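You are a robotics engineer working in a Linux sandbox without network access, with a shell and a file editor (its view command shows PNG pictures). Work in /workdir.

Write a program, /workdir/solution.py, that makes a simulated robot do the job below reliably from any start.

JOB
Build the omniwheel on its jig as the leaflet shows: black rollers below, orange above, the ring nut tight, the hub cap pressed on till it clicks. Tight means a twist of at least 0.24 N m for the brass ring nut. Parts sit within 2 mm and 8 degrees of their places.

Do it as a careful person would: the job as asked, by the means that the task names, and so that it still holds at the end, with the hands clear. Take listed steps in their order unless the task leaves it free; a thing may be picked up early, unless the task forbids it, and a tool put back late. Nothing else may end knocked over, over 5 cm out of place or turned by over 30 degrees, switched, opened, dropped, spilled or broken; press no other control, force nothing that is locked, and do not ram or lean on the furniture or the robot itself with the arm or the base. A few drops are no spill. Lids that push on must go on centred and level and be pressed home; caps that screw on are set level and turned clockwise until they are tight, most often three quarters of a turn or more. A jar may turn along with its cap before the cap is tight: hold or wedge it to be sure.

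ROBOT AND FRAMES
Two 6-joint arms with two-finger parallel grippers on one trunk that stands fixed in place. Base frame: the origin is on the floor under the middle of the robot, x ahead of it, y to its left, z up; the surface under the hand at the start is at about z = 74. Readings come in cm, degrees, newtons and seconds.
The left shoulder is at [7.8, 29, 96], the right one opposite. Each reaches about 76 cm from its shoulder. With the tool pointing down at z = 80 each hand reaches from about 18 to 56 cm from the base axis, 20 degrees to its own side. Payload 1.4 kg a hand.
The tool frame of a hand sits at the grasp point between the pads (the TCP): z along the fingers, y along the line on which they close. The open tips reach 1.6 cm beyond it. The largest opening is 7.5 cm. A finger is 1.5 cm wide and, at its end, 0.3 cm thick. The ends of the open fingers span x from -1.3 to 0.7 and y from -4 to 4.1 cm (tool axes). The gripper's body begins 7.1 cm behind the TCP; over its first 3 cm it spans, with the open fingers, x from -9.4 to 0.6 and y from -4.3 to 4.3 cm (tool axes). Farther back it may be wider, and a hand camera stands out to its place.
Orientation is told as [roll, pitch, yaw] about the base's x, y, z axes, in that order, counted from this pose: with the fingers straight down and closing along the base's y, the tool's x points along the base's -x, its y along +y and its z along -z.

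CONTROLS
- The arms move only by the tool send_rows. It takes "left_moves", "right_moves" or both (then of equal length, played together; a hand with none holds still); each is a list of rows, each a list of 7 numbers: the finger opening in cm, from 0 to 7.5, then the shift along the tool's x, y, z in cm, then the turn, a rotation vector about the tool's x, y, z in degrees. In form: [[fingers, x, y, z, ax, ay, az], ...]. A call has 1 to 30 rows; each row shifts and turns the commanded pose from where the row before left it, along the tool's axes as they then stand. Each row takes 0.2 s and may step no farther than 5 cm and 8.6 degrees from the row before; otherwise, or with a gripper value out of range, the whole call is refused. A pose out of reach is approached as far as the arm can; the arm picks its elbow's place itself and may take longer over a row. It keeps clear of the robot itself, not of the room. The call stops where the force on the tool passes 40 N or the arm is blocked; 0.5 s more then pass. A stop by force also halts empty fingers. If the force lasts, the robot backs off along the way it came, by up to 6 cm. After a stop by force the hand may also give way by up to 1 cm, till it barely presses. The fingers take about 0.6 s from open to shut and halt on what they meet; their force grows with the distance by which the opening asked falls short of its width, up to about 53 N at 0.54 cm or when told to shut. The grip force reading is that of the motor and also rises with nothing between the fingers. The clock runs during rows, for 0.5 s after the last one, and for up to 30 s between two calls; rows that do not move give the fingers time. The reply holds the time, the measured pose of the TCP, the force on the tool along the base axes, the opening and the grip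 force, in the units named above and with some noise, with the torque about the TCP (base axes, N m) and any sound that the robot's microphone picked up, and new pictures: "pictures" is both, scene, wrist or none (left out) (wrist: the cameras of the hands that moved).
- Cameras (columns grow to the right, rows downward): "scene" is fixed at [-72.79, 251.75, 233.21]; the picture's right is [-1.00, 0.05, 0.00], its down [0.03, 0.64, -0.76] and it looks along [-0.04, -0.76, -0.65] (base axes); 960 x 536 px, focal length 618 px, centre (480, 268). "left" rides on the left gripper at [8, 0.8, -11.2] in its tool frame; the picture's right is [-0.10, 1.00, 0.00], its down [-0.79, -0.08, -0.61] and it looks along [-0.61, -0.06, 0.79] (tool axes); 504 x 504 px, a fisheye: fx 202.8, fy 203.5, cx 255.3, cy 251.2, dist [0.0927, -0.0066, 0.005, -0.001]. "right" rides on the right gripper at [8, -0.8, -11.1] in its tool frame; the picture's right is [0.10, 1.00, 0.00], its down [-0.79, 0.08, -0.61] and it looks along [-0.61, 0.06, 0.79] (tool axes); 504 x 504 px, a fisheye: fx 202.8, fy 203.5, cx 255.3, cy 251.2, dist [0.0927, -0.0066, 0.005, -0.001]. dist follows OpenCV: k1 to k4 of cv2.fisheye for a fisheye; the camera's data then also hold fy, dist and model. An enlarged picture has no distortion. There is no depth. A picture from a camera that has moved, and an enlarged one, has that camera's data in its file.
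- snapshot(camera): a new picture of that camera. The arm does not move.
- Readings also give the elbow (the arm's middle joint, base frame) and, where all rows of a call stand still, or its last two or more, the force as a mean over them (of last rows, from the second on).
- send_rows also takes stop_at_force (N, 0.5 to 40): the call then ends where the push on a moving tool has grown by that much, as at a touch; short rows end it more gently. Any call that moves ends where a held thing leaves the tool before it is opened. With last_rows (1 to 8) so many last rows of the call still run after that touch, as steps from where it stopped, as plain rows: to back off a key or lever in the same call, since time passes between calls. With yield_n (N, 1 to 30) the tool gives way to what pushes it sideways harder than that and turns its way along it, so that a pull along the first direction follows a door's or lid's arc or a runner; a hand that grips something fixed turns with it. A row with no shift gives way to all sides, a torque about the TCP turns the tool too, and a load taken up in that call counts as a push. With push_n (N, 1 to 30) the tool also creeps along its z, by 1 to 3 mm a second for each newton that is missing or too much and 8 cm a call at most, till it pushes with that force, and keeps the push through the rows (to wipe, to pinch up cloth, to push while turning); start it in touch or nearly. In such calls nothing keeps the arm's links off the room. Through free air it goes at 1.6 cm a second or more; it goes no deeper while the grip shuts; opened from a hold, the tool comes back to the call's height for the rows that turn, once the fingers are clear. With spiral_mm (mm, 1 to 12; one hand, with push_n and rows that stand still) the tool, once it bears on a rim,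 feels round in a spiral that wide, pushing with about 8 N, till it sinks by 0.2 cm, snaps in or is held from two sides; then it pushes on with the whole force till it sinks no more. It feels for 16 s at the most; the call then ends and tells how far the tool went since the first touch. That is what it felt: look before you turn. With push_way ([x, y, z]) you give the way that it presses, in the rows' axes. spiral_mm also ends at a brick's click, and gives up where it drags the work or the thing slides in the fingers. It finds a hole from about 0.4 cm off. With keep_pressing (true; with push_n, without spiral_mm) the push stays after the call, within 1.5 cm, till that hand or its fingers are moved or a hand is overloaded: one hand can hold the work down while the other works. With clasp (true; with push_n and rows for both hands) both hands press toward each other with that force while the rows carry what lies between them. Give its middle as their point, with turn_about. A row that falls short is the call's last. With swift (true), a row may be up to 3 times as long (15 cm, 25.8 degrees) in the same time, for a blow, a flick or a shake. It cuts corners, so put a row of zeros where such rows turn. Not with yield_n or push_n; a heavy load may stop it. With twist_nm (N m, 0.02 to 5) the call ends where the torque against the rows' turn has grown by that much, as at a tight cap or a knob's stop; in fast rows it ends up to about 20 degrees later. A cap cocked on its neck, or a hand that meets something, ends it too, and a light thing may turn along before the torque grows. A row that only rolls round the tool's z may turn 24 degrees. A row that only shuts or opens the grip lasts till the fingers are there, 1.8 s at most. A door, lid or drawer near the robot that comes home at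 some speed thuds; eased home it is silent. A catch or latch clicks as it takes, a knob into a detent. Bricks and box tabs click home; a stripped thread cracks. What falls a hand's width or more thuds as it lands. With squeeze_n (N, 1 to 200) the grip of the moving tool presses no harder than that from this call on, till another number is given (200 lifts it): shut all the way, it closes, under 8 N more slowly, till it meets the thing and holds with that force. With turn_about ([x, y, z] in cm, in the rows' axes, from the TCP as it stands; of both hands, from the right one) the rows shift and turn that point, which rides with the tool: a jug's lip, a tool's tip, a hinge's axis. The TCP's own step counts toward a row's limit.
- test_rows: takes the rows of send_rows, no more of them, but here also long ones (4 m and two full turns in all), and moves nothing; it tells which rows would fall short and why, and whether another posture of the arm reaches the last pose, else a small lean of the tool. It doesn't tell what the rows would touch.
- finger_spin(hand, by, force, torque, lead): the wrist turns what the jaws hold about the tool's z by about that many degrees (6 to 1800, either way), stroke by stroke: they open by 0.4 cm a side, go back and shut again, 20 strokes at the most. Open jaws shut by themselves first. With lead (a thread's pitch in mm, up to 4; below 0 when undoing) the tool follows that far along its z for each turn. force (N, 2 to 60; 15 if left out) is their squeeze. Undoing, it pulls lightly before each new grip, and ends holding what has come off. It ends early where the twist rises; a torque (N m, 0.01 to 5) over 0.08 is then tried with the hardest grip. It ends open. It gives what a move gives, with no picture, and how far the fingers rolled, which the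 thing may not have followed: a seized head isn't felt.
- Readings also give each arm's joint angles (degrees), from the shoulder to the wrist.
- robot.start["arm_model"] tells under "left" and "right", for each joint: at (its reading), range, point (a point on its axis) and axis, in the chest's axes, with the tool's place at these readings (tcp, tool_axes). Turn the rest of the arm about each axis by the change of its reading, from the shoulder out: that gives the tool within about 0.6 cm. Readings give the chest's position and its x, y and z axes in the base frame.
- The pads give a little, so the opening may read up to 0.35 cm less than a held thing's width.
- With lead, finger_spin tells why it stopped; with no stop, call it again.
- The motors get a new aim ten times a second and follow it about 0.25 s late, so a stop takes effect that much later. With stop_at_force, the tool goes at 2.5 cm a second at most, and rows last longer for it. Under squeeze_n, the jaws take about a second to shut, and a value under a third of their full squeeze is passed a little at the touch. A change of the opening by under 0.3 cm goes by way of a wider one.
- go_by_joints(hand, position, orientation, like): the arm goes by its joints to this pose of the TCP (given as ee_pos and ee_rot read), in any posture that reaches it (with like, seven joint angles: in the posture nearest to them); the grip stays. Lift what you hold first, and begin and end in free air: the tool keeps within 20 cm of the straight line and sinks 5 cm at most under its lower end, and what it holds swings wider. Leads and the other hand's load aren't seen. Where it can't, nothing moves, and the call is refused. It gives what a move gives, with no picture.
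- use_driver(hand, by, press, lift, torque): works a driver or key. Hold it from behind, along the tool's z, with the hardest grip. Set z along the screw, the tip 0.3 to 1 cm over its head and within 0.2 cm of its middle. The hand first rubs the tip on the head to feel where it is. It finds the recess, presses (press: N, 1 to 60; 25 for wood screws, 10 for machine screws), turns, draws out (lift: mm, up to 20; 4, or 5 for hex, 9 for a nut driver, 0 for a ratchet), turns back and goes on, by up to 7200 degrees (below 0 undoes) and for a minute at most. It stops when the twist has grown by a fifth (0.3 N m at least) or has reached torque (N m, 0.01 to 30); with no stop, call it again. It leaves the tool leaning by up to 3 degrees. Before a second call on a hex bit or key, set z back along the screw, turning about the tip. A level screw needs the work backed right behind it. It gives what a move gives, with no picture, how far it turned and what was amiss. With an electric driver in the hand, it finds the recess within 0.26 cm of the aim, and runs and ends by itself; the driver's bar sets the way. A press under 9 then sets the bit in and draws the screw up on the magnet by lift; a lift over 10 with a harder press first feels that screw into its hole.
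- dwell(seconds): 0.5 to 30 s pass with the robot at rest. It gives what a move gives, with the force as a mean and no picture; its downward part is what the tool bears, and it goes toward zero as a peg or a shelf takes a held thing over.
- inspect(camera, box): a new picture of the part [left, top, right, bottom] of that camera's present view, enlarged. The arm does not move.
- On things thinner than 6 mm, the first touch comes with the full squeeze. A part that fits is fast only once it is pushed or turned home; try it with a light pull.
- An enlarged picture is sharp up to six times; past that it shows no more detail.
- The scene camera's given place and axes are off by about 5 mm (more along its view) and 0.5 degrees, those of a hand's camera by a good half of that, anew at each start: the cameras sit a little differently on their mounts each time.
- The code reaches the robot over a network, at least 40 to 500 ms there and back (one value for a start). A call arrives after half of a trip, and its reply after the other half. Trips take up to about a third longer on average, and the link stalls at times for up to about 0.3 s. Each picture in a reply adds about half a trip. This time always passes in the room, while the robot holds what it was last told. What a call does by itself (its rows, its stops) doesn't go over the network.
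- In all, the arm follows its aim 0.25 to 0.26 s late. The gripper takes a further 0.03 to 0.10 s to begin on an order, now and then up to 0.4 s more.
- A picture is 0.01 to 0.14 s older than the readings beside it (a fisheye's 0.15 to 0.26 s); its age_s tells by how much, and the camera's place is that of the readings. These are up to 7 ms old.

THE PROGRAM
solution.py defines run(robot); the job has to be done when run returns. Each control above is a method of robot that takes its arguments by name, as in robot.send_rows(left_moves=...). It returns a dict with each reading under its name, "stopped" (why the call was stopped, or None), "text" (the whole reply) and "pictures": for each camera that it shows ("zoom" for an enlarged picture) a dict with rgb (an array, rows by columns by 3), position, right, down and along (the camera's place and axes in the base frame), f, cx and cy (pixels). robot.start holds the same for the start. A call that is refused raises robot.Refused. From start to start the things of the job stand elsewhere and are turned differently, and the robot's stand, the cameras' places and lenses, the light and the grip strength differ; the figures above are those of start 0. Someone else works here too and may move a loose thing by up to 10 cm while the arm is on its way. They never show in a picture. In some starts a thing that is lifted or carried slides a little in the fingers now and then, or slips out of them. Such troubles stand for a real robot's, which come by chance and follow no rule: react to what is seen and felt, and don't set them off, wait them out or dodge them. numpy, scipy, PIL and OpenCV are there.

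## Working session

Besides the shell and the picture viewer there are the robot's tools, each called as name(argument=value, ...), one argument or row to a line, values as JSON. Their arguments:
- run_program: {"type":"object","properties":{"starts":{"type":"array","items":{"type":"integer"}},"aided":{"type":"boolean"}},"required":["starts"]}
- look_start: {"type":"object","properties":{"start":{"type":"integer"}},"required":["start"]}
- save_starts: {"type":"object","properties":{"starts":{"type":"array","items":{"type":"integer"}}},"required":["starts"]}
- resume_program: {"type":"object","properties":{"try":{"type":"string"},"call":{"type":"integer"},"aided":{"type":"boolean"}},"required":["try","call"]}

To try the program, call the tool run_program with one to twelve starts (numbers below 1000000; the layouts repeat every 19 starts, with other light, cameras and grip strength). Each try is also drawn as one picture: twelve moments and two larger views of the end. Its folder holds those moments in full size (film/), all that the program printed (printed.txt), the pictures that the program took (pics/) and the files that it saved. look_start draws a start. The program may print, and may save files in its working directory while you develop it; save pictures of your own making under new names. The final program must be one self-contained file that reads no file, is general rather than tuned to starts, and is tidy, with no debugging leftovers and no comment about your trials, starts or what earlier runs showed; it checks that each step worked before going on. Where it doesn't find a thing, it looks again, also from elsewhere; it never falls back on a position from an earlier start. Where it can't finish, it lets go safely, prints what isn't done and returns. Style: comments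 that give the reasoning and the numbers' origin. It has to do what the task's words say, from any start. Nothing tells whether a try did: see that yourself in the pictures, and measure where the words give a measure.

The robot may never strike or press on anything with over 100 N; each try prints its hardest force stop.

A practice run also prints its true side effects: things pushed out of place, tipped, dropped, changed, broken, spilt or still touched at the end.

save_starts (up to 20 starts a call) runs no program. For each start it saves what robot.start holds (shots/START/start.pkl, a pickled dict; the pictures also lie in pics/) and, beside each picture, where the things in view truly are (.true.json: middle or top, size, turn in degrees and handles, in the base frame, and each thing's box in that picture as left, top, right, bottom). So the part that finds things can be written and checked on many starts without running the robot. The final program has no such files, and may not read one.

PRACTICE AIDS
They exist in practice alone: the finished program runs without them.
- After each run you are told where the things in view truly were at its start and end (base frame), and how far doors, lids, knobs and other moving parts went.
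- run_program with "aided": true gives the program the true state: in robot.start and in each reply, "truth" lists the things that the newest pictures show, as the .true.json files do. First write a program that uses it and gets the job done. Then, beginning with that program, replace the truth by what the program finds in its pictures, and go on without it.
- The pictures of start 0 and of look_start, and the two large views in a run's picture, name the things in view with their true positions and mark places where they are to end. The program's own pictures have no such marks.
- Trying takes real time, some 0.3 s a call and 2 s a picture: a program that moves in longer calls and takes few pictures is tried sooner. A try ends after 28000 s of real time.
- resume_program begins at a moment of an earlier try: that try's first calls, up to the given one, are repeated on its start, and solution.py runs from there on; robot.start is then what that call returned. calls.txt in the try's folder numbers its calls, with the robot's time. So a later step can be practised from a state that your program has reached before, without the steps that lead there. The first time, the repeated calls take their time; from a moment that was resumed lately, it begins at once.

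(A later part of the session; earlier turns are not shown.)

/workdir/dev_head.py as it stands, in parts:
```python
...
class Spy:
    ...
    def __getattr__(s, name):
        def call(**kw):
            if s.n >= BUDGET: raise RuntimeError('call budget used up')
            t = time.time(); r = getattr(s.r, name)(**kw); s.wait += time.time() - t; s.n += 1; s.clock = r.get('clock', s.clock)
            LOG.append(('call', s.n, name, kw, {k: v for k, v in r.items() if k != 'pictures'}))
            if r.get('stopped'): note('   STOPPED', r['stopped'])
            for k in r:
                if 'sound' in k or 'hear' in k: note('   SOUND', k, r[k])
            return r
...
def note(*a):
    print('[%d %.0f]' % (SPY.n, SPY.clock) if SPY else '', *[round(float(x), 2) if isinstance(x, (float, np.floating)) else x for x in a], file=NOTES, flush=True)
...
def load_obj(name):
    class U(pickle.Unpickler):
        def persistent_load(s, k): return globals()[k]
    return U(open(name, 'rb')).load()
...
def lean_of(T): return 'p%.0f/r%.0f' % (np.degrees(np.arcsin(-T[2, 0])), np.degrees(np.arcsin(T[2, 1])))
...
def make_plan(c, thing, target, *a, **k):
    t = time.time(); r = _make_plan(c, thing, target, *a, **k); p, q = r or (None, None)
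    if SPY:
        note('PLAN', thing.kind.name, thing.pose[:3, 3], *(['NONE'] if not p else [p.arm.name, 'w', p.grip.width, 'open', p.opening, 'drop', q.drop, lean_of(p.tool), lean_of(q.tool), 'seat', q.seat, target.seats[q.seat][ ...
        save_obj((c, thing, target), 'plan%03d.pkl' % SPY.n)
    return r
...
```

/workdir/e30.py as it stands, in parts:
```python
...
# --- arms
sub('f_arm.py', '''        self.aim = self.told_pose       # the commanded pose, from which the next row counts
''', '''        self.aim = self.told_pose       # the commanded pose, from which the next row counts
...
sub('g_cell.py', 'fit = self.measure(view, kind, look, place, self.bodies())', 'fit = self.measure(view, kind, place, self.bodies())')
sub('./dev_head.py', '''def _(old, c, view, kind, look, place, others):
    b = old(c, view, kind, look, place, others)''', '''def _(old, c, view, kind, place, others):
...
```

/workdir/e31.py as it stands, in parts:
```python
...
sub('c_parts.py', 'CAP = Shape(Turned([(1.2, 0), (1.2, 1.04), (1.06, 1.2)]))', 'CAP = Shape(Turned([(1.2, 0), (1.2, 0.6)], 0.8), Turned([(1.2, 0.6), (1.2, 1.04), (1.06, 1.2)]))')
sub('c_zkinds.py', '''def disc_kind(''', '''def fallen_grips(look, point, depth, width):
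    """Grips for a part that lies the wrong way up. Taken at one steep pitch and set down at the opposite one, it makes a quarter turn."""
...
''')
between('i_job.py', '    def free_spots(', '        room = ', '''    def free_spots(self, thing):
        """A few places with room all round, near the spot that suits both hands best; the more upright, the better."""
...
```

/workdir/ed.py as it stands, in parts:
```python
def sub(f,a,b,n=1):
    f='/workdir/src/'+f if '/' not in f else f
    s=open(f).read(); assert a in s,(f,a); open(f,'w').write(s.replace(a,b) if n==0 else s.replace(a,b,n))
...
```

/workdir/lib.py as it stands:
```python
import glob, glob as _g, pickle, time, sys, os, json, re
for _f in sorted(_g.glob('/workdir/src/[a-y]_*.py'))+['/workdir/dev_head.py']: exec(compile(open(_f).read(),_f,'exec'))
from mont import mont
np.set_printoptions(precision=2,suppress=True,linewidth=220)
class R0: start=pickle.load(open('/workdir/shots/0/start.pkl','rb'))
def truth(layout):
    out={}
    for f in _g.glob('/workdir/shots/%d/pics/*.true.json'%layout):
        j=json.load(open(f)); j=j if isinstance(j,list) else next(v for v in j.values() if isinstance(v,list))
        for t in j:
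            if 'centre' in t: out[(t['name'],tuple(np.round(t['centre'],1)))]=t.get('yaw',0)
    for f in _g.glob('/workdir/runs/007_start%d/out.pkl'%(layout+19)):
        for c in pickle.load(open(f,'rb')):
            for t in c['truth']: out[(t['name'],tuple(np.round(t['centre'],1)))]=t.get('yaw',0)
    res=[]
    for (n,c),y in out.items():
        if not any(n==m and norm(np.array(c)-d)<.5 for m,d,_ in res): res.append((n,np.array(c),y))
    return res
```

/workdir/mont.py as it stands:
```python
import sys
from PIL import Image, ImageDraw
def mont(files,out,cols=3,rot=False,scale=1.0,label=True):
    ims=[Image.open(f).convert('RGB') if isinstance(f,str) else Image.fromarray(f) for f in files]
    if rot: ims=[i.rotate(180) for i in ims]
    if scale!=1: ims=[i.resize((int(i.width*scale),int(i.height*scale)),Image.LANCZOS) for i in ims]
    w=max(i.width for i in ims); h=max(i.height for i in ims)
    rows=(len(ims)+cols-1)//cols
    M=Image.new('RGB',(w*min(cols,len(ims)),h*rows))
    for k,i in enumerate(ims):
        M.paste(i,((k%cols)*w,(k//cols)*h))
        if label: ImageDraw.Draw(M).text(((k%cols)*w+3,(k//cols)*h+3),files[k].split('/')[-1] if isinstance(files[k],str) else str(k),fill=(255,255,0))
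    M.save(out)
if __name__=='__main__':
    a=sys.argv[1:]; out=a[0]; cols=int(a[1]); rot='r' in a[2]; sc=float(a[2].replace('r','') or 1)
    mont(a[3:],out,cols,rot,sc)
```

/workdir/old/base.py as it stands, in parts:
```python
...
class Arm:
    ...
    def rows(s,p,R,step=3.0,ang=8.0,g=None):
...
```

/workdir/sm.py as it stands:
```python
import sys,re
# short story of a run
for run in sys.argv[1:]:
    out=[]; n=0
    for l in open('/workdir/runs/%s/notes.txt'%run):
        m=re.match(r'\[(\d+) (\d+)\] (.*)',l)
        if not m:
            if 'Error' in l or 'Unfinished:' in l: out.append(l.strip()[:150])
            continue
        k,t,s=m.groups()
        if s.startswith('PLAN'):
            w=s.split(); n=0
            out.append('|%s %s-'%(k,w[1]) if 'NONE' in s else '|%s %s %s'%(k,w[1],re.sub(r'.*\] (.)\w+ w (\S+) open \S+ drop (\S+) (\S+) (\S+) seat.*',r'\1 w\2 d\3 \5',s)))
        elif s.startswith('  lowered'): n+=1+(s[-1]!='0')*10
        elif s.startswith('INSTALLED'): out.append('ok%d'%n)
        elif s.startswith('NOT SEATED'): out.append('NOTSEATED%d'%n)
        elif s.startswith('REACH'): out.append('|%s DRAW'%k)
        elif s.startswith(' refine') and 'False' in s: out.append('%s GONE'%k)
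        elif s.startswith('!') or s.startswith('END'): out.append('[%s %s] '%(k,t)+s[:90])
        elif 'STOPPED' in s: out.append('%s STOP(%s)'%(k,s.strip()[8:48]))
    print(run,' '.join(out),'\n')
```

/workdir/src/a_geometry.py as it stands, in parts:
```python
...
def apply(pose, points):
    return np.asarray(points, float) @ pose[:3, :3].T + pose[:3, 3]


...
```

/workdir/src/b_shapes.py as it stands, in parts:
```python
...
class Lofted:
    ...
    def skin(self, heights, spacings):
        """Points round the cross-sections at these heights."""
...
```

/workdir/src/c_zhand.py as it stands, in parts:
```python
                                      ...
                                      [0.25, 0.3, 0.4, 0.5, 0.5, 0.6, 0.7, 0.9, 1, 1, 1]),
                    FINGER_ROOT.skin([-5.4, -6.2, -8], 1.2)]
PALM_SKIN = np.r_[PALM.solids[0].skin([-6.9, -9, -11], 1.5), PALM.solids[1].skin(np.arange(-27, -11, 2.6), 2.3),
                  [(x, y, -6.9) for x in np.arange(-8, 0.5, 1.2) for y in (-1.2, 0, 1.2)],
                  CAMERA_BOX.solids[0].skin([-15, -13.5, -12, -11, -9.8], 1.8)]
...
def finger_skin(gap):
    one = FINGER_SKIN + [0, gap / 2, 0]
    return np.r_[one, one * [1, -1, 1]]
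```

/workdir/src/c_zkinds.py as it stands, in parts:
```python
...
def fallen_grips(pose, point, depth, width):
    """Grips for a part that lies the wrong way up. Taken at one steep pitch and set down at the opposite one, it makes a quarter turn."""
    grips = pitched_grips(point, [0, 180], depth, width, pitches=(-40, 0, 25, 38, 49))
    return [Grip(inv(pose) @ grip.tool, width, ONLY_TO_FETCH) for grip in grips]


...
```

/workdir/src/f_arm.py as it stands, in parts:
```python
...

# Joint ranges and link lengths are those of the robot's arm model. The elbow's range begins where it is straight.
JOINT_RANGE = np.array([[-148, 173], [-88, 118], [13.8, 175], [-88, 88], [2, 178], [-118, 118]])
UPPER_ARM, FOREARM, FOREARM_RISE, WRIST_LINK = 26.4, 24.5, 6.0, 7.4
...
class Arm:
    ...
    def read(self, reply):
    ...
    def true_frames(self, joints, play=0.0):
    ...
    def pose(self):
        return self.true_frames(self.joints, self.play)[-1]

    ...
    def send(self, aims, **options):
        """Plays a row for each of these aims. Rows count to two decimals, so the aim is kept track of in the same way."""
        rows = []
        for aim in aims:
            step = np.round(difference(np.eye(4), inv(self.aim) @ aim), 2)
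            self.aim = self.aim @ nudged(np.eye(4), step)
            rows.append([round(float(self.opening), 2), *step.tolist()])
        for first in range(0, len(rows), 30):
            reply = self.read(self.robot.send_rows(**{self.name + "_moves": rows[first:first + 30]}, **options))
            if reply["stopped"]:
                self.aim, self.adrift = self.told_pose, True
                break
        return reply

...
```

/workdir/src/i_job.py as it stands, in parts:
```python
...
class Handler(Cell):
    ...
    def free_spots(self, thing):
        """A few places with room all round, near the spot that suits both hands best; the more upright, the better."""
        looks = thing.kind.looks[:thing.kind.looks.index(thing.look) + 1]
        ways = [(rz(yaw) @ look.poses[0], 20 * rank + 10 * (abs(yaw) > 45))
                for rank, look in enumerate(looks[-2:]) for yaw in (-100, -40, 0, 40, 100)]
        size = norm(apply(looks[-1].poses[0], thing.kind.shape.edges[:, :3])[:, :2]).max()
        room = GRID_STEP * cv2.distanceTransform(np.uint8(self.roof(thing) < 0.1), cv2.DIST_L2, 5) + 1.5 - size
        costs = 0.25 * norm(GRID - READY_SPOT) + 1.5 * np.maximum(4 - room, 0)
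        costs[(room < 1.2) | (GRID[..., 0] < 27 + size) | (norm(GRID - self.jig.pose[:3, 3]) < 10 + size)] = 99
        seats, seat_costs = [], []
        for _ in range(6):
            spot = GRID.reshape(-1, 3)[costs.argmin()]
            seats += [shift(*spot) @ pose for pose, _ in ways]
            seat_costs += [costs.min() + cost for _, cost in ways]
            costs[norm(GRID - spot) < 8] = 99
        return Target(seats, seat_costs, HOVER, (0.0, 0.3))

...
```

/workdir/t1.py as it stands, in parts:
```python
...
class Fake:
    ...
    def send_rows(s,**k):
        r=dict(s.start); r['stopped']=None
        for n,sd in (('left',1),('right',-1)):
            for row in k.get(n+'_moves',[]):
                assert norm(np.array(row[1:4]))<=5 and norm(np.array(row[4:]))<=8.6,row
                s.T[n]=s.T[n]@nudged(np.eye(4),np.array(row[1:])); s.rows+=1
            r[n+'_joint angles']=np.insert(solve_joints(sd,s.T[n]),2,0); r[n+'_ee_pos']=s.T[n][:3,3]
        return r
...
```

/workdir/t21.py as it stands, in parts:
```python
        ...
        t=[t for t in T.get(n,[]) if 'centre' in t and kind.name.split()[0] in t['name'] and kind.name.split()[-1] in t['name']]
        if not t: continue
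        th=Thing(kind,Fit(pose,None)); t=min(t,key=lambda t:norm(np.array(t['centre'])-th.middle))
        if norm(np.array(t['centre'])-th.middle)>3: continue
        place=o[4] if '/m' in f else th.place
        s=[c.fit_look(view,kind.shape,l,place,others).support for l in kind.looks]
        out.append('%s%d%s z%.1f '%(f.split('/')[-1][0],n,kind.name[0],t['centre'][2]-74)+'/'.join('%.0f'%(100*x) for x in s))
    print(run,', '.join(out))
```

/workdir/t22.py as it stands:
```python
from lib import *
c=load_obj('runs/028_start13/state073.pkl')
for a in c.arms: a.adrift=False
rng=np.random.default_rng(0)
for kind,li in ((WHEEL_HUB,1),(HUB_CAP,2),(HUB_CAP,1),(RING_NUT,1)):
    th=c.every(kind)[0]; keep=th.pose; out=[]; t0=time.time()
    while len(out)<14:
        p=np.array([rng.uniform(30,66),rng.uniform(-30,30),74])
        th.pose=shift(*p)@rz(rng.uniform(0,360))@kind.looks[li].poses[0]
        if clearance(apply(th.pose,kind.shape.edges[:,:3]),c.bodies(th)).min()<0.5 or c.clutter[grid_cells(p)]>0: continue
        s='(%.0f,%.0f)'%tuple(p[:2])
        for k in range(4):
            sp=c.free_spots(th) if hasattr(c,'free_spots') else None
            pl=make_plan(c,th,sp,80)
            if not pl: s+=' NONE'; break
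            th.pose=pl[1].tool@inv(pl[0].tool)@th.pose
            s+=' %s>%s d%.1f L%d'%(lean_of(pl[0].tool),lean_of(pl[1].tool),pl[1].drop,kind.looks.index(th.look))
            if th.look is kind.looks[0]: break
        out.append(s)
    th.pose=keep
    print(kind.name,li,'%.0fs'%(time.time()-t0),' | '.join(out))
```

run_program(
  starts=[2,3,5,6],
  aided=true,
)

```text
start 2: the program ran to its end; ended at 1705 s after 616 calls; force stops 0; side effects: none; picture: runs/031_start2/film.png
truly, at the start (base frame, cm): wheel hub middle [57.5, 32.5, 78.2], turned 17.0 degrees; grey lower disc middle [72.9, 36.1, 74.6], turned -141.0 degrees; white middle disc middle [61.1, 18.4, 75.1], turned 6.0 degrees; blue top disc middle [35.6, 0.4, 75.3], turned 39.0 degrees; black barrel roller middle [32.0, 11.0, 75.0], turned -56.0 degrees; black barrel roller middle [52.1, 7.3, 75.8], turned -111.0 degrees; black barrel roller middle [36.2, 27.6, 75.0], turned -134.0 degrees; black barrel roller middle [59.2, 4.8, 75.0], turned 26.0 degrees; black barrel roller middle [67.2, -1.3, 75.0], turned 144.0 degrees; black barrel roller middle [30.6, 21.4, 75.0], turned 136.0 degrees; orange barrel roller middle [56.6, -20.1, 75.0], turned 110.0 degrees; orange barrel roller middle [57.0, -3.3, 75.0], turned -61.0 degrees; orange barrel roller middle [39.4, -22.5, 75.0], turned 125.0 degrees; orange barrel roller middle [50.9, -12.7, 75.8], turned -8.0 degrees; orange barrel roller middle [47.2, 9.1, 75.8], turned 134.0 degrees; orange barrel roller middle [25.3, -7.8, 75.0], turned -128.0 degrees
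truly, at the end (base frame, cm): wheel hub middle [33.4, -13.5, 78.2], turned -40.0 degrees; grey lower disc middle [72.9, 36.1, 74.6], turned -141.0 degrees; white middle disc middle [61.1, 18.4, 75.1], turned 6.0 degrees; blue top disc middle [35.6, 0.4, 75.3], turned 39.0 degrees; black barrel roller middle [32.0, 11.0, 75.0], turned -56.0 degrees; black barrel roller middle [52.1, 7.3, 75.8], turned -111.0 degrees; black barrel roller middle [36.2, 27.6, 75.0], turned -134.0 degrees; black barrel roller middle [59.2, 4.8, 75.0], turned 26.0 degrees; black barrel roller middle [67.2, -1.3, 75.0], turned 144.0 degrees; black barrel roller middle [30.6, 21.4, 75.0], turned 136.0 degrees; orange barrel roller middle [56.6, -20.1, 75.0], turned 110.0 degrees; orange barrel roller middle [57.0, -3.3, 75.0], turned -61.0 degrees; orange barrel roller middle [39.4, -22.5, 75.0], turned 125.0 degrees; orange barrel roller middle [50.9, -12.7, 75.8], turned -8.0 degrees; orange barrel roller middle [47.2, 9.1, 75.8], turned 134.0 degrees; orange barrel roller middle [25.1, -7.5, 75.0], turned -129.0 degrees
hub  @101 L0([36.2, -10.7, 78.2] t0)
no flip hub
hub  LOST @205 L1([40.2, -5.1, 75.3] t97) @216 L1([32.7, -13.1, 75.3] t97) @231 L0([33.4, -13.5, 78.2] t0)
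hub cap  @251 L2(None) @262 L1(None) @291 L1(None) @321 L1(None) @350 L1(None)
no flip hub cap
no flip hub cap
hub cap  @418 L1(None) @447 L1(None) @476 L1(None) @505 L1(None) @534 L1(None)
no flip ring nut
ring nut  @616 L0(None)

start 3: the program ran to its end; ended at 622 s after 368 calls; force stops 0; side effects: none; picture: runs/031_start3/film.png
truly, at the start (base frame, cm): wheel hub middle [60.9, 13.0, 78.2], turned -122.0 degrees; grey lower disc middle [69.4, 39.4, 74.6], turned 130.0 degrees; white middle disc middle [61.0, 22.8, 75.1], turned -98.0 degrees; blue top disc middle [37.5, -25.1, 75.3], turned 18.0 degrees; black barrel roller middle [48.7, 5.3, 75.8], turned 129.0 degrees; black barrel roller middle [40.9, 27.5, 75.4], turned -37.0 degrees; black barrel roller middle [52.4, 9.9, 75.8], turned -154.0 degrees; black barrel roller middle [29.7, 30.8, 75.0], turned -28.0 degrees; black barrel roller middle [41.2, 33.1, 75.1], turned -177.0 degrees; black barrel roller middle [63.1, 2.5, 75.0], turned 100.0 degrees; orange barrel roller middle [67.3, 9.5, 75.0], turned 68.0 degrees; orange barrel roller middle [57.7, 3.6, 75.0], turned 15.0 degrees; orange barrel roller middle [35.9, 7.9, 75.0], turned 116.0 degrees; orange barrel roller middle [66.3, -3.8, 75.0], turned -28.0 degrees; orange barrel roller middle [36.6, -15.4, 75.0], turned -121.0 degrees; orange barrel roller middle [39.8, -2.7, 75.0], turned 149.0 degrees
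truly, at the end (base frame, cm): wheel hub middle [34.5, 17.4, 78.2], turned 18.0 degrees; grey lower disc middle [69.4, 39.4, 74.6], turned 130.0 degrees; white middle disc middle [61.0, 22.8, 75.1], turned -98.0 degrees; blue top disc middle [37.5, -25.1, 75.3], turned 18.0 degrees; black barrel roller middle [48.7, 5.3, 75.8], turned 129.0 degrees; black barrel roller middle [40.9, 27.5, 75.4], turned -37.0 degrees; black barrel roller middle [52.4, 9.9, 75.8], turned -154.0 degrees; black barrel roller middle [29.7, 30.8, 75.0], turned -28.0 degrees; black barrel roller middle [41.2, 33.1, 75.1], turned -177.0 degrees; black barrel roller middle [63.1, 2.5, 75.0], turned 100.0 degrees; orange barrel roller middle [67.3, 9.5, 75.0], turned 68.0 degrees; orange barrel roller middle [57.7, 3.6, 75.0], turned 15.0 degrees; orange barrel roller middle [35.8, 7.8, 75.0], turned 120.0 degrees; orange barrel roller middle [66.3, -3.8, 75.0], turned -28.0 degrees; orange barrel roller middle [36.6, -15.4, 75.0], turned -121.0 degrees; orange barrel roller middle [39.8, -2.7, 75.0], turned 149.0 degrees
hub  @105 L0([33.5, 0.7, 78.2] t0)
hub  @135 L1([35.1, -8.5, 75.3] t97) @148 L0([34.5, 17.4, 78.2] t0)
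hub cap  @176 L0([66.0, -21.9, 74.6] t0)
no flip hub cap
hub cap  @206 L1([66.0, -21.9, 74.6] t0) @219 L1([66.0, -21.9, 74.6] t0) @231 L1([66.0, -21.9, 74.6] t0) @243 L1([66.0, -21.9, 74.6] t0) @255 L1([66.0, -21.9, 74.6] t0)
ring nut  @284 L0([59.6, -26.1, 74.4] t0)
ring nut  @300 L1([59.6, -26.1, 74.4] t0) @312 L1([59.6, -26.1, 74.4] t0) @329 L1([59.6, -26.1, 74.4] t0) @343 L1([59.6, -26.1, 74.4] t0) @356 L1([59.6, -26.1, 74.4] t0)

start 5: the program ran to its end; ended at 554 s after 331 calls; force stops 0; side effects: omni black is still touched; picture: runs/031_start5/film.png
truly, at the start (base frame, cm): wheel hub middle [60.3, -17.8, 78.2], turned -55.0 degrees; grey lower disc middle [60.6, 43.5, 74.6], turned -123.0 degrees; white middle disc middle [60.1, 23.9, 75.1], turned -88.0 degrees; blue top disc middle [62.1, -2.2, 75.3], turned -91.0 degrees; black barrel roller middle [39.9, 6.6, 75.0], turned 76.0 degrees; black barrel roller middle [38.5, 17.4, 75.0], turned -94.0 degrees; black barrel roller middle [73.6, 32.4, 75.0], turned -16.0 degrees; black barrel roller middle [48.8, 14.5, 75.8], turned -45.0 degrees; black barrel roller middle [49.0, -0.6, 75.1], turned 76.0 degrees; orange barrel roller middle [51.8, 7.5, 75.8], turned 129.0 degrees; orange barrel roller middle [67.4, -21.6, 75.0], turned -117.0 degrees; orange barrel roller middle [37.5, 1.2, 75.0], turned -85.0 degrees; orange barrel roller middle [44.1, -25.5, 75.0], turned -70.0 degrees; orange barrel roller middle [38.0, -7.4, 75.0], turned -107.0 degrees; brass ring nut middle [32.0, -15.9, 74.4], turned 124.0 degrees; red hub cap middle [54.4, -21.4, 74.6], turned 155.0 degrees
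truly, at the end (base frame, cm): wheel hub middle [30.6, 1.7, 78.2], turned -41.0 degrees; grey lower disc middle [60.6, 43.5, 74.6], turned -123.0 degrees; white middle disc middle [60.1, 23.9, 75.1], turned -88.0 degrees; blue top disc middle [62.1, -2.2, 75.3], turned -91.0 degrees; black barrel roller middle [39.9, 6.6, 75.0], turned 76.0 degrees; black barrel roller middle [38.3, 17.2, 75.0], turned -72.0 degrees; black barrel roller middle [57.6, 12.0, 75.0], turned -99.0 degrees; black barrel roller middle [73.6, 32.4, 75.0], turned -16.0 degrees; black barrel roller middle [48.8, 14.5, 75.8], turned -45.0 degrees; black barrel roller middle [49.0, -0.6, 75.1], turned 76.0 degrees; orange barrel roller middle [51.8, 7.5, 75.8], turned 129.0 degrees; orange barrel roller middle [67.4, -21.6, 75.0], turned -117.0 degrees; orange barrel roller middle [37.5, 1.2, 75.0], turned -85.0 degrees; orange barrel roller middle [44.1, -25.5, 75.0], turned -70.0 degrees; orange barrel roller middle [38.0, -7.4, 75.0], turned -107.0 degrees; orange barrel roller middle [63.8, 5.8, 75.0], turned -8.0 degrees
hub  @101 L0([30.6, 1.7, 78.2] t0)
no flip hub
hub  @119 L0([30.6, 1.7, 78.2] t0)
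hub cap  @141 L0([54.4, -21.4, 74.6] t0)
no flip hub cap
hub cap  @170 L1([32.9, 19.7, 75.2] t90) @182 L1([32.9, 19.7, 75.2] t90) @195 L1([32.9, 19.7, 75.2] t90) @208 L1([32.9, 19.7, 75.2] t90) @220 L1([32.9, 19.7, 75.2] t90)
ring nut  @254 L0([33.9, 8.9, 74.4] t0)
ring nut  @271 L1([28.5, 15.2, 75.6] t90) @283 L1([28.5, 15.2, 75.6] t90) @295 L1([28.5, 15.2, 75.6] t90) @307 L1([28.5, 15.2, 75.6] t90) @319 L1([28.5, 15.2, 75.6] t90)

start 6: the program ran to its end; ended at 583 s after 312 calls; force stops 0; side effects: none; picture: runs/031_start6/film.png
truly, at the start (base frame, cm): wheel hub middle [54.7, -33.8, 78.2], turned 177.0 degrees; grey lower disc middle [67.7, 21.4, 74.6], turned 89.0 degrees; white middle disc middle [64.0, 6.1, 75.1], turned -83.0 degrees; blue top disc middle [59.3, -14.4, 75.3], turned -59.0 degrees; black barrel roller middle [39.6, -9.7, 75.0], turned -122.0 degrees; black barrel roller middle [52.4, -3.5, 75.8], turned 151.0 degrees; black barrel roller middle [69.5, -6.3, 75.0], turned 71.0 degrees; black barrel roller middle [36.4, -0.9, 75.0], turned 144.0 degrees; black barrel roller middle [48.6, -9.8, 75.8], turned -50.0 degrees; black barrel roller middle [27.4, 13.0, 75.0], turned -152.0 degrees; orange barrel roller middle [42.8, 5.0, 75.0], turned -74.0 degrees; orange barrel roller middle [40.1, -15.0, 75.0], turned -17.0 degrees; orange barrel roller middle [61.6, -29.3, 75.0], turned -168.0 degrees; orange barrel roller middle [27.5, 0.4, 75.0], turned 90.0 degrees; orange barrel roller middle [34.7, -23.8, 75.0], turned -149.0 degrees; orange barrel roller middle [58.5, -24.7, 75.0], turned -15.0 degrees
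truly, at the end (base frame, cm): wheel hub middle [32.7, 5.3, 78.2], turned -98.0 degrees; grey lower disc middle [67.7, 21.4, 74.6], turned 89.0 degrees; white middle disc middle [64.0, 6.1, 75.1], turned -83.0 degrees; blue top disc middle [59.3, -14.4, 75.3], turned -59.0 degrees; black barrel roller middle [39.6, -9.7, 75.0], turned -122.0 degrees; black barrel roller middle [52.4, -3.5, 75.8], turned 151.0 degrees; black barrel roller middle [69.5, -6.3, 75.0], turned 71.0 degrees; black barrel roller middle [36.4, -0.9, 75.0], turned 144.0 degrees; black barrel roller middle [48.6, -9.8, 75.8], turned -50.0 degrees; black barrel roller middle [27.0, 13.4, 75.0], turned -150.0 degrees; orange barrel roller middle [42.8, 5.0, 75.0], turned -74.0 degrees; orange barrel roller middle [40.1, -15.0, 75.0], turned -17.0 degrees; orange barrel roller middle [61.6, -29.3, 75.0], turned -168.0 degrees; orange barrel roller middle [27.5, 0.4, 75.0], turned 90.0 degrees; orange barrel roller middle [34.7, -23.8, 75.0], turned -149.0 degrees; orange barrel roller middle [58.5, -24.7, 75.0], turned -15.0 degrees
hub  @100 L0([32.7, 5.3, 78.2] t0)
no flip hub
hub  @123 L0([32.7, 5.3, 78.2] t0)
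hub cap  @142 L0(None)
no flip hub cap
hub cap  @173 L1(None) @185 L1(None) @197 L1(None) @210 L1(None) @222 L1(None)
ring nut  @252 L0(None)
ring nut  @271 L1(None) @284 L1(None) @292 L1(None) @300 L1(None) @308 L1(None)
```

```bash
cd /workdir; awk -F'[][ ]' '$2>=200 && $2<=232' runs/031_start3/notes.txt | cut -c1-190; python sm.py 031_start2 031_start6 | cut -c1-2500
```

```text
[204 327]  measure hub cap right [ 29.5 -20.5  74.8] [ 29.57 -21.38  75.15] tilt 90.22 sup 0.75 col 1.0
[206 330]  refine hub cap right True sup 0.77 moved [ 0.05  0.16 -0.01  0.15 -0.03 -0.11] at [ 29.63 -21.21  75.14]
[206 330] PLAN hub cap [ 29.63 -21.21  75.14] right w 2.4 open 3.9 drop 0.0 p-42/r0 p48/r0 seat 3 [-13.25  -9.45   0.  ] 0.1s
[208 334]  refine hub cap right True sup 0.55 moved [-0.29 -0.17  0.23 -0.22  0.03  0.15] at [ 29.34 -21.38  75.37]
[209 335]     glide [-0.37 -0.02 -0.78] err [ 0.03 -0.13 -0.16] rot 0.38 F [ 2.7  3.7 -2.6] Tz -0.02
[210 337]     glide [-0.03  0.13  0.16] err [-0.05 -0.07 -0.08] rot 0.19 F [-1.4 -1.2  1.3] Tz -0.04
[211 339]     glide [ 0.05  0.07 -1.62] err [ 0.02 -0.03  0.78] rot 0.54 F [-0.4  0.2  2.2] Tz -0.02
[212 340]     glide [-0.02  0.03 -0.78] err [ 0.01 -0.03  0.77] rot 0.67 F [-0.2 -0.3  2.8] Tz 0.07
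[213 342]     glide [-0.01  0.03 -0.77] err [ 0.01 -0.01  0.79] rot 0.64 F [-0.8 -1.7  1.9] Tz 0.02
[214 343]     glide [-0.01  0.01 -0.79] err [ 0.01 -0.01  0.81] rot 0.99 F [-2.5 -3.3  3.3] Tz 0.1
[215 345]     glide [-0.01  0.01 -0.81] err [ 0.02 -0.02  0.82] rot 0.89 F [1.5 1.8 3.2] Tz -0.05
[216 347]     glide [-0.02  0.02 -0.82] err [ 0.01 -0.01  0.82] rot 0.9 F [-0.8 -0.4  2.4] Tz 0.01
[217 348]     glide [-0.01  0.01 -0.82] err [-0.   -0.    0.81] rot 0.93 F [-1.4 -1.3  2.3] Tz 0.06
[217 348] !nopick
[219 352]  refine hub cap right True sup 0.74 moved [ 0.21  0.21 -0.06  0.47 -0.08 -0.17] at [ 29.55 -21.17  75.31]
[219 352] PLAN hub cap [ 29.55 -21.17  75.31] right w 2.4 open 3.9 drop 0.0 p-42/r-0 p48/r0 seat 3 [-13.25  -9.45   0.  ] 0.1s
[221 355]  refine hub cap right True sup 0.54 moved [-0.21 -0.18  0.03 -0.35  0.04  0.12] at [ 29.34 -21.34  75.34]
[222 357]     glide [-0.19 -0.07 -1.14] err [-0.01 -0.06 -0.07] rot 0.27 F [-0.7 -0.5 -0.2] Tz 0.0
[223 359]     glide [ 0.01  0.06 -1.63] err [-0.02 -0.02  0.79] rot 0.39 F [2.4 2.6 2.1] Tz -0.11
[224 361]     glide [ 0.02  0.02 -0.79] err [-0.02 -0.03  0.77] rot 0.51 F [1.2 0.8 2.8] Tz -0.14
[225 362]     glide [ 0.02  0.03 -0.77] err [-0.   -0.01  0.78] rot 0.54 F [-0.1  0.4  3. ] Tz -0.04
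[226 364]     glide [ 0.    0.01 -0.78] err [ 0.   -0.01  0.8 ] rot 0.84 F [0.2 0.3 3. ] Tz -0.01
[227 365]     glide [-0.    0.01 -0.8 ] err [ 0.   -0.01  0.78] rot 0.64 F [2.  1.8 3.7] Tz -0.13
[228 367]     glide [-0.    0.01 -0.78] err [-0.01 -0.01  0.78] rot 0.76 F [0.4 0.  3.7] Tz -0.07
[229 368]     glide [ 0.01  0.01 -0.78] err [-0.   -0.02  0.78] rot 0.65 F [-0.1 -0.8  3.1] Tz 0.0
[229 368] !nopick
[231 371]  refine hub cap right True sup 0.76 moved [ 0.18  0.1  -0.09  0.25 -0.05  0.  ] at [ 29.52 -21.24  75.26]
[231 371] PLAN hub cap [ 29.52 -21.24  75.26] right w 2.4 open 3.9 drop 0.0 p-42/r-0 p48/r0 seat 3 [-13.25  -9.45   0.  ] 0.2s
031_start2 [81 100] !survey lacks |83 hub l w2.2 d0.0 p20/r0 |102 hub l w2.2 d0.21 p42/r30 [116 162] !nopick [203 301] !survey lacks |205 hub r w2.45 d0.0 p0/r-0 |216 hub l w2.45 d0.0 p-48/r0 |233 hub r w2.4 d0.0 p48/r0 |251 hub l w2.4 d0.0 p-41/r0 |262 hub r w2.4 d0.0 p48/r0 [287 513] !nopick |291 hub r w2.4 d0.0 p48/r0 [317 620] !nopick |321 hub r w2.4 d0.0 p48/r0 [346 724] !nopick |350 hub r w2.4 d0.0 p48/r0 [375 826] !nopick |379 hub r w2.4 d0.05 p-37/r-0 [397 907] !nopick |401 hub l w2.4 d0 p49/r-0 [411 933] !nopick |418 hub r w2.4 d0.0 p48/r0 [443 1035] !nopick |447 hub r w2.4 d0.0 p48/r0 [472 1138] !nopick |476 hub r w2.4 d0.0 p48/r0 [501 1242] !nopick |505 hub r w2.4 d0.0 p48/r0 [530 1349] !nopick |534 hub r w2.4 d0.0 p48/r0 [559 1452] !nopick |561 ring r w3.36 d0.0 p20/r0 [584 1576] !nopick |586 ring r w3.36 d0 p-42/r-0 [609 1696] !nopick [616 1705] END real 823 wait 747 

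031_start6 [76 108] !survey lacks |80 hub r w2.2 d0.0 p10/r0 |101 hub r w2.45 d0 p49/r0 [114 187] !nopick |127 hub r w2.4 d0.0 p-15/r0 |143 hub r w2.4 d0 p-42/r-0 |155 hub r w2.4 d0 p49/r-0 [166 282] !nopick |173 hub r w2.4 d0.0 p48/r0 [183 311] !nopick |185 hub r w2.4 d0.0 p48/r0 [195 332] !nopick |197 hub r w2.4 d0.0 p48/r0 [208 355] !nopick |210 hub r w2.4 d0.0 p48/r0 [220 377] !nopick |222 hub r w2.4 d0.0 p48/r0 [232 398] !nopick |234 ring r w3.36 d0.0 p-0/r0 |253 ring l w3.36 d0 p-42/r-0 |271 ring l w3.36 d0.0 p-37/r-0 |284 ring l w3.36 d0.0 p48/r0 [288 516] !nopick |292 ring l w3.36 d0.0 p48/r0 [296 538] !nopick |300 ring l w3.36 d0.0 p48/r0 304 GONE [304 561] !nopick |308 ring l w3.36 d0.0 p48/r0 [312 583] !nopick [312 583] END real 344 wait 296 
```

```bash
cd /workdir && cat > t20.py <<'E'
from lib import *
for run,pairs in (('031_start3',((206,217),(300,310))),('031_start2',((102,116),(262,287),(379,397),(401,411),(561,584))),('031_start6',((101,114),(155,166),(173,183))),('031_start5',((170,180),(271,281)))):
  L=pickle.load(open('runs/%s/log.pkl'%run,'rb'))
  G=[l for l in L if l[0]=='glide']
  for n,m in pairs:
    c,thing,target=load_obj('runs/%s/plan%03d.pkl'%(run,n))
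    p,q=make_plan(c,thing,target,80)
    gl=[g for g in G if m-2<=g[1]<=m]
    if not gl: print(n,'no glide'); continue
    T=p.arm.true_frames(gl[-1][5])[-1]
    fs=finger_skin(p.opening); pts=apply(T,fs); pal=apply(T,PALM_SKIN)
    print(run,n,thing.kind.name,p.arm.name,lean_of(p.tool),p.tool[:3,3],'err',gl[-1][8],'\n    tip %.2f'%pts[:,2].min(),fs[pts[:,2].argmin()],'palm %.2f'%pal[:,2].min(),PALM_SKIN[pal[:,2].argmin()],'q',gl[-1][4],'dq',gl[-1][5]-gl[-1][4])
E
python t20.py
```

```text
031_start3 206 hub cap right p-42/r0 [ 29.91 -19.39  75.86] err [-0.   -0.    0.81 -0.57  0.72  0.1 ] 
    tip 74.96 [-9.4  -4.85 -6.2 ] palm 75.48 [-9.4 -4.5 -6.9] q [ 46.25  58.    93.81  65.05 112.94 -29.3 ] dq [-0.05 -0.62 -0.49  1.96 -0.04 -0.2 ]
031_start3 300 ring nut right p-37/r10 [ 28.77 -15.29  76.52] err [ 0.14  0.02  0.36  0.05 -0.18 -0.02] 
    tip 74.56 [-0.62 -2.71  1.6 ] palm 75.72 [-9.4 -4.5 -6.9] q [ 67.4   69.5   61.05  70.9  122.9  -71.33] dq [ 0.01 -0.37 -0.11  0.34  0.19 -0.05]
031_start2 102 hub left p-48/r-0 [ 35.03 -11.04  77.63] err [-0.01 -0.13  0.84 -0.34  0.09 -0.05] 
    tip 75.64 [-9.4 -4.3 -6.2] palm 76.11 [-9.4 -4.5 -6.9] q [  72.54   61.4    80.8    29.11  137.38 -100.49] dq [-0.05 -1.23  0.14  0.78 -0.18 -0.02]
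031_start2 262 hub cap right p-42/r1 [27.68 15.66 75.98] err [  4.82  -3.88   2.89   3.06  -0.14 -10.72] 
    tip 77.02 [-9.4   4.85 -6.2 ] palm 77.55 [-9.4  4.5 -6.9] q [  80.72   62.38   79.37   30.75  130.47 -100.53] dq [-6.52 -4.87  2.21  3.45  0.03  5.53]
031_start2 379 hub cap right p-37/r2 [27.7  15.71 75.94] err [ 3.31 -2.61  2.1   1.4  -0.03 -6.9 ] 
    tip 76.40 [-0.62 -2.23  1.6 ] palm 77.94 [-9.4 -4.5 -6.9] q [  79.4    61.46   77.76   34.55  124.99 -101.46] dq [-4.65 -3.6   1.81  2.28  0.01  2.99]
031_start2 401 hub cap left p-41/r-2 [30.29 15.71 75.97] err [0.02 0.01 0.55 0.43 0.3  0.16] 
    tip 74.75 [-0.62  2.23  1.6 ] palm 75.39 [-9.4  4.5 -6.9] q [20.15 64.75 78.92 75.25 74.76 14.3 ] dq [ 0.06 -0.47 -0.27  1.12  0.14  0.31]
031_start2 561 ring nut right p20/r0 [ 53.93 -32.73  75.97] err [-3.81 -6.81  0.07  2.76  1.72 -8.89] 
    tip 74.22 [ 0.6  -2.71  1.6 ] palm 82.11 [ 0.9 -4.5 -6.9] q [-3.43 52.35 80.39 28.45 86.76 -2.98] dq [-9.64 -4.07  7.39 -1.21 -2.55 -0.09]
031_start6 101 hub right p-48/r-0 [32.68  6.28 78.18] err [-0.02  0.09  2.2   0.59 -0.12 -0.04] 
    tip 77.69 [-9.4   4.88 -6.2 ] palm 78.17 [-9.4  4.5 -6.9] q [ 75.11  70.66  59.75  67.71 134.39 -58.71] dq [ 0.04 -3.24  0.95  1.72 -0.08  0.04]
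031_start6 155 hub cap right p-41/r-0 [ 27.97 -20.46  76.03] err [-0.09  0.07  0.45  0.4  -0.17  0.22] 
    tip 75.01 [-0.62  2.23  1.6 ] palm 75.66 [-9.4  4.5 -6.9] q [-14.83  33.44 151.46  -2.48  50.1   79.68] dq [-0.06 -1.11  0.2   1.18 -0.4  -0.46]
031_start6 173 hub cap right p-42/r0 [ 27.3  -17.71  76.  ] err [ 0.01 -0.02  0.82 -0.61  0.24 -0.18] 
    tip 74.97 [-9.4  -4.85 -6.2 ] palm 75.48 [-9.4 -4.5 -6.9] q [ 50.5   54.27 102.45  57.07 112.08 -25.13] dq [ 0.04 -0.79 -0.32  1.85  0.1   0.27]
031_start5 170 hub cap left p-42/r0 [33.86 18.72 76.06] err [ 0.03 -0.01  0.66  0.01  0.16 -0.08] 
    tip 74.74 [-9.4  -4.85 -6.2 ] palm 75.25 [-9.4 -4.5 -6.9] q [-10.72  43.63 125.35  25.33  51.16  63.23] dq [-0.05 -1.28 -0.03  1.47  0.04  0.01]
031_start5 271 ring nut left p-42/r-0 [30.65 12.87 76.46] err [-0.07  0.1   1.36  1.04  1.08  0.18] 
    tip 75.71 [-9.4  -5.33 -6.2 ] palm 76.24 [-9.4 -4.5 -6.9] q [23.02 62.61 82.92 70.88 75.75 17.51] dq [ 0.01 -1.09 -0.53  2.91  0.34  0.51]
```

```bash
cd /workdir && python - <<'E'
import pickle,glob,collections,re
for run in ['031_start2']+sorted(glob.glob('runs/02[6-8]_*')):
    L=pickle.load(open('/workdir/runs/%s/log.pkl'%run.split('/')[-1],'rb')); C=collections.defaultdict(list)
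    for l in L:
        if l[0]=='call' and l[2] in('send_rows','go_by_joints'):
            for t in l[4]['text'].split('\n'):
                if not t.startswith(('left_','right_','chest','clock','left joints allow','right joints allow','truth')): C[re.sub(r'-?[\d.]+','#',t)[:230]].append((l[1],t))
    for k,v in C.items(): print(run,len(v),[n for n,_ in v[:8]],v[0][1][:300])
E
```

```text
031_start2 2 [225, 226] left hand out of reach, approached as far as the arm can: row 22 (row 22: the arm would meet the robot's body; short by 0.5 cm and 0.0 degrees)
031_start2 47 [265, 267, 268, 269, 270, 271, 274, 275] right hand out of reach, approached as far as the arm can: row 27 (row 27: the arm would meet the robot's body; short by 3.4 cm and 7.0 degrees)
runs/026_start1 1 [920] stopped in row 11 (right hand): the torque grew by the amount asked; the commanded pose is now the measured one
runs/026_start1 1 [948] heard: snap
runs/026_start1 5 [951, 952, 953, 954, 956] stops so far: 1
runs/026_start1 1 [951] stopped in row 3 (right hand): the arm was blocked; the commanded pose is now the measured one
runs/026_start8 2 [611, 798] stopped in row 14 (right hand): the held thing left the tool; the commanded pose is now the measured one
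runs/028_start0 1 [715] stopped in row 24 (left hand): the torque grew by the amount asked; the commanded pose is now the measured one
runs/028_start0 1 [1401] heard: snap
runs/028_start13 1 [826] stopped in row 3 (left hand): the torque grew by the amount asked; the commanded pose is now the measured one
runs/028_start13 1 [875] heard: snap
runs/028_start8 3 [100, 1992, 2054] stopped in row 10 (left hand): the held thing left the tool; the commanded pose is now the measured one
runs/028_start8 2958 [317, 318, 319, 320, 322, 323, 325, 326] stops so far: 1, the hardest at 40 N
runs/028_start8 1 [317] stopped in row 5 (left hand): the force on the tool passed its limit at 40 N (the readings are from after the stop); the commanded pose is now the measured one
runs/028_start8 1 [1952] stopped in row 5 (right hand): the force on the tool passed its limit at 40 N (the readings are from after the stop); the commanded pose is now the measured one
```

View /workdir/runs/031_start3/film.png

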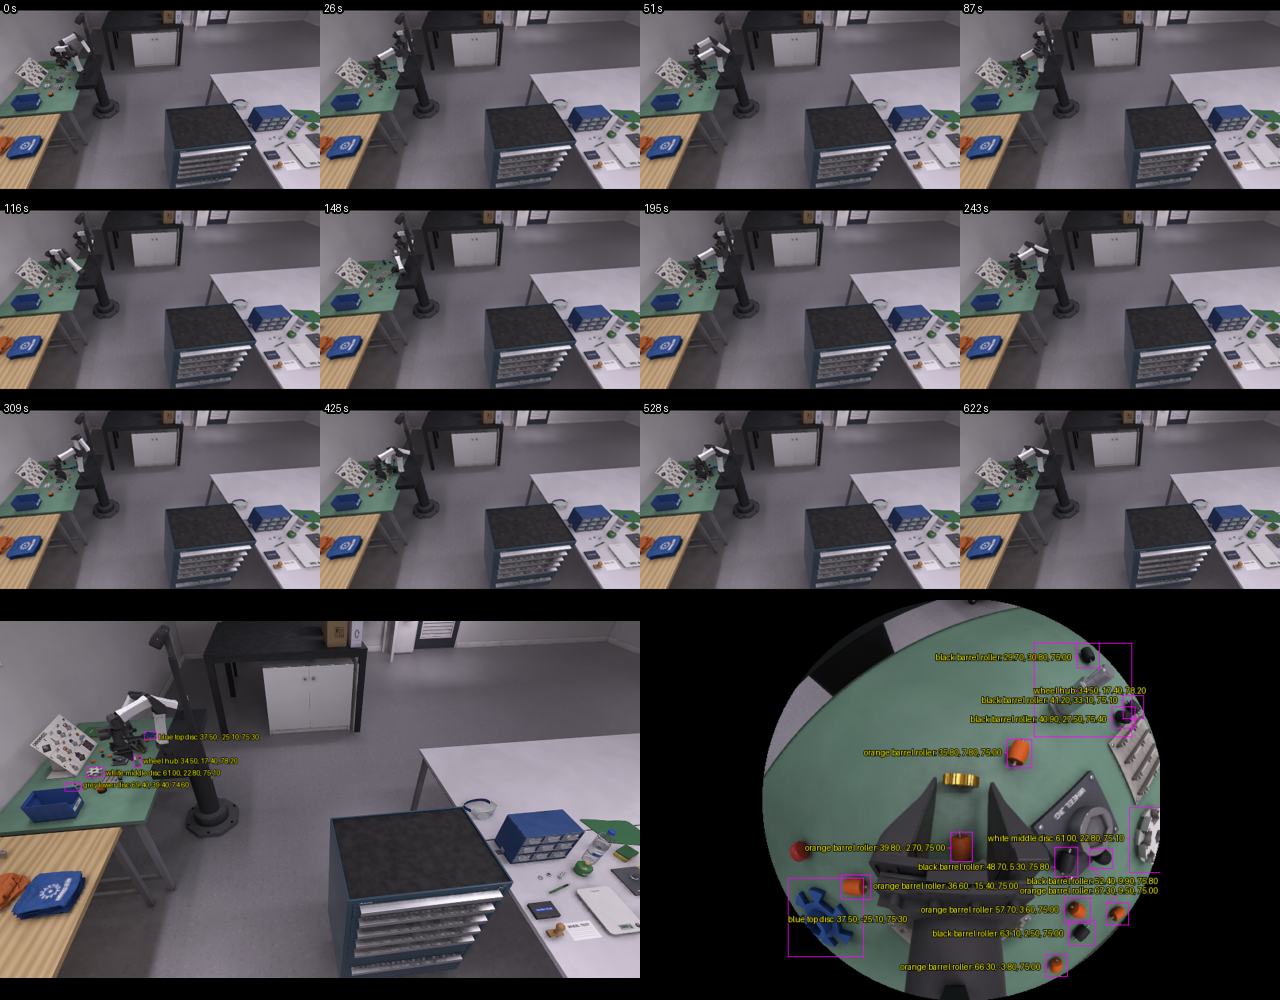

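```bash
cd /workdir && python - <<'E'
from ed import *
sub('c_zhand.py','FINGER_ROOT.skin([-5.4, -6.2, -8], 1.2)]','FINGER_ROOT.skin([-5.4, -6.2, -8], 1.2), [(-9.4, y, -4.85) for y in (0.3, 1.6, 2.9)]]')
sub('i_job.py','HOVER, (0.0, 0.3))','HOVER, (0.0, 1.0))')
sub('c_zkinds.py','pitches=(-40, 0, 25, 38, 49)','pitches=(0, 25, 38, 50)')
sub('f_arm.py','''The elbow's range begins where it is straight.
JOINT_RANGE = np.array([[-148, 173]''','''The elbow's range begins where it is straight,
# and that of the first joint ends where the arm would meet the trunk.
JOINT_RANGE = np.array([[-148, 70]''')
sub('f_arm.py','''        for first in range(0, len(rows), 30):
            reply = self.read(self.robot.send_rows(**{self.name + "_moves": rows[first:first + 30]}, **options))
            if reply["stopped"]:
                self.aim, self.adrift = self.told_pose, True
                break
''','''        fell_short = False
        for first in range(0, len(rows), 30):
            reply = self.read(self.robot.send_rows(**{self.name + "_moves": rows[first:first + 30]}, **options))
            fell_short |= "out of reach" in reply["text"]
            if reply["stopped"]:
                break
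        if reply["stopped"] or fell_short:
            self.aim, self.adrift = self.told_pose, True
''')
sub('./t21.py','''        if not t: continue
''','''        t=[dict(centre=pose[:3,3])] if 'roller' not in kind.name else t
        if not t: continue
''')
sub('./t21.py','th.middle)>3','th.middle)>5')
sub('./t21.py',"'%s%d%s z%.1f '%(f.split('/')[-1][0],n,kind.name[0],t['centre'][2]-74)","'%d:'%n")
sub('./dev_head.py',"            for k in r:\n","            if 'out of reach' in r['text']: note('!short')\n            for k in r:\n")
E
timeout 250 python t22.py | sed 's/-0\b/0/g; s/\/r0//g; s/ d0.0//g' | cut -c1-600;  timeout 300 python t21.py cap 031_start2 031_start3 031_start5 028_start0 028_start13 028_start8 028_start15 | cut -c1-330
```

```text
hub 1 4s (61,-28) p33/r30>p33/r30 L1 p50>p-47 L0 | (34,10) p0>p0 L1 p50>p-47 L0 | (65,11) NONE | (33,20) p50>p-47 L0 | (64,-23) p33/r30>p33/r30 L1 p50>p-47 L0 | (63,28) p25>p25 L1 p50>p-47 L0 | (61,29) p25>p25 L1 p50>p-47 L0 | (32,20) p50>p-47 L0 | (30,-8) p50>p-47 L0 | (64,-22) p38>p38 L1 p50>p-47 L0 | (32,-7) p0>p0 L1 p50>p-47 L0 | (66,-11) p50>p-47 L0 | (65,26) p33/r30>p33/r-30 L1 p50>p-47 L0 | (51,-18) p0>p0 L1 p50>p-47 L0
hub cap 2 35s (49,-25) p50>p-40 d0.6 L1 p-37>p-37 d0.1 L1 p-37>p-37 d0.1 L1 p-37>p-37 d0.1 L1 | (51,-30) p50>p-40 d0.6 L1 p-37>p-37 d0.1 L1 p-37>p-37 d0.1 L1 p-37>p-37 d0.1 L1 | (65,5) p50>p-40 d0.6 L1 p-37>p-37 d0.1 L1 p-37>p-37 d0.1 L1 p-37>p-37 d0.1 L1 | (37,10) p50>p-40 d0.6 L1 p-37>p-37 d0.1 L1 p-37>p-37 d0.1 L1 p-37>p-37 d0.1 L1 | (33,0) p50>p-40 d0.6 L1 p-37>p-37 d0.1 L1 p-37>p-37 d0.1 L1 p-37>p-37 d0.1 L1 | (56,-25) p50>p-40 d0.6 L1 p-37>p-37 d0.1 L1 p-37>p-37 d0.1 L1 p-37>p-37 d0.1 L1 | (58,25) p25>p25 L2 p50>p-40 d0.6 L1 p-37>p-37 d0.1 L1 p-37>p-37 d0.1 L1 | (33,-26) p50>p-40 d0.6 L1
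hub cap 1 26s (51,-24) p0>p0/r-10 L1 p50>p-40 d0.7 L0 | (33,-1) p0>p0/r10 L1 p-37>p-37 d0.1 L1 p-37>p-37 d0.1 L1 p-37>p-37 d0.1 L1 | (64,11) NONE | (62,5) p49/r-10>p-40 d0.7 L0 | (56,4) p49/r-10>p-40 d0.7 L0 | (49,19) p50>p-40 d0.7 L0 | (43,-20) p0>p0/r-10 L1 p50>p-40 d0.7 L0 | (37,22) p0>p0/r10 L1 p-37>p-37 d0.1 L1 p-37>p-37 d0.1 L1 p-37>p-37 d0.1 L1 | (55,-10) p49/r10>p-40 d0.7 L0 | (64,-18) p38>p37/r10 L1 p50>p-40 d0.7 L0 | (31,-20) p-37>p-37 d0.1 L1 p-37>p-37 d0.1 L1 p-37>p-37 d0.1 L1 p-37>p-37 d0.1 L1 | (58,3) p50>p-40 d0.7 L0 | (50,-29) p-37>p-37 d0.1 L1 p-37>p-37 d0.1 L1 p-37>p-37 d0.1 
ring nut 1 28s (33,-15) p-37>p-37 L1 p-37>p-37 L1 p-37>p-37 L1 p-37>p-37 L1 | (35,5) p0/r10>p0 L1 p50>p-40 d1.0 L0 | (35,-11) p49/r10>p-40 d1.0 L0 | (62,-9) p49/r-10>p-40 d1.0 L0 | (60,5) p25/r-10>p25/r-10 L1 p-37>p-37 L1 p-37>p-37 L1 p-37>p-37 L1 | (39,-26) p50>p-40 d1.0 L0 | (51,-19) p49/r10>p-40 d1.0 L0 | (34,-3) p-37>p-37 L1 p-37>p-37 L1 p-37>p-37 L1 p-37>p-37 L1 | (56,-25) p0/r10>p0/r-10 L1 p50>p-40 d1.0 L0 | (37,27) p50>p-40 d1.0 L0 | (57,-25) p0/r20>p0/r-10 L1 p50>p-40 d1.0 L0 | (33,-30) p-37>p-37 L1 p-37>p-37 L1 p-37>p-37 L1 p-37>p-37 L1 | (66,-14) p23/r20>p25 L1 p-37>p-37 L1 p-37>p-37
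runs/031_start2 54:77/49/53, 233:71/50/38, 235:70/22/29, 249:60/56/79, 251:52/25/71, 253:38/24/74, 262:29/81/29, 266:16/89/16, 291:29/81/27, 296:15/96/15, 321:23/82/27, 325:18/83/16, 350:20/81/26, 354:18/87/14, 379:28/80/29, 383:19/92/16, 401:22/81/28, 403:12/68/17, 416:41/83/23, 418:29/81/26, 422:15/98/15, 447:21/81/29, 451:22/
runs/031_start3 49:80/56/24, 152:71/43/38, 154:70/21/29, 174:77/40/26, 176:67/37/53, 177:66/36/36, 181:70/22/43, 189:27/77/14, 191:11/77/18, 204:34/75/30, 206:27/77/20, 208:17/55/14, 219:25/75/17, 221:19/54/16, 231:28/77/15, 233:15/52/20, 233:15/52/14, 243:25/77/19, 245:17/54/14, 245:15/54/13, 255:26/76/16, 257:17/51/15, 257:15/
runs/031_start5 50:78/39/53, 121:70/38/50, 123:68/53/40, 139:79/40/26, 141:73/38/30, 142:72/40/27, 144:69/20/39, 153:19/59/20, 155:16/71/20, 168:22/75/17, 170:26/60/16, 172:21/65/18, 182:23/59/18, 184:13/64/15, 195:25/59/16, 197:16/64/16, 208:31/59/17, 210:20/64/18, 220:25/60/16, 222:18/65/17
runs/028_start0 45:73/33/33, 744:56/40/26, 746:65/27/31, 881:57/38/35, 883:65/28/40
runs/028_start13 44:82/47/54, 855:68/38/51, 857:73/27/35
runs/028_start8 46:71/37/51
runs/028_start15 47:74/39/30
```

```bash
cd /workdir && ls runs/028_start13/state7* && sed -i 's/state073/state727/; s/((WHEEL_HUB,1),/(/' t22.py && timeout 250 python t22.py | sed 's/-0\b/0/g; s/\/r0//g; s/ d0.0//g' | cut -c1-900
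```

```text
runs/028_start13/state726.pklTraceback (most recent call last):
  File "/workdir/t22.py", line 2, in <module>
    c=load_obj('runs/028_start13/state727.pkl')
  File "/workdir/dev_head.py", line 40, in load_obj
    return U(open(name, 'rb')).load()
             ~~~~^^^^^^^^^^^^
FileNotFoundError: [Errno 2] No such file or directory: 'runs/028_start13/state727.pkl'
```

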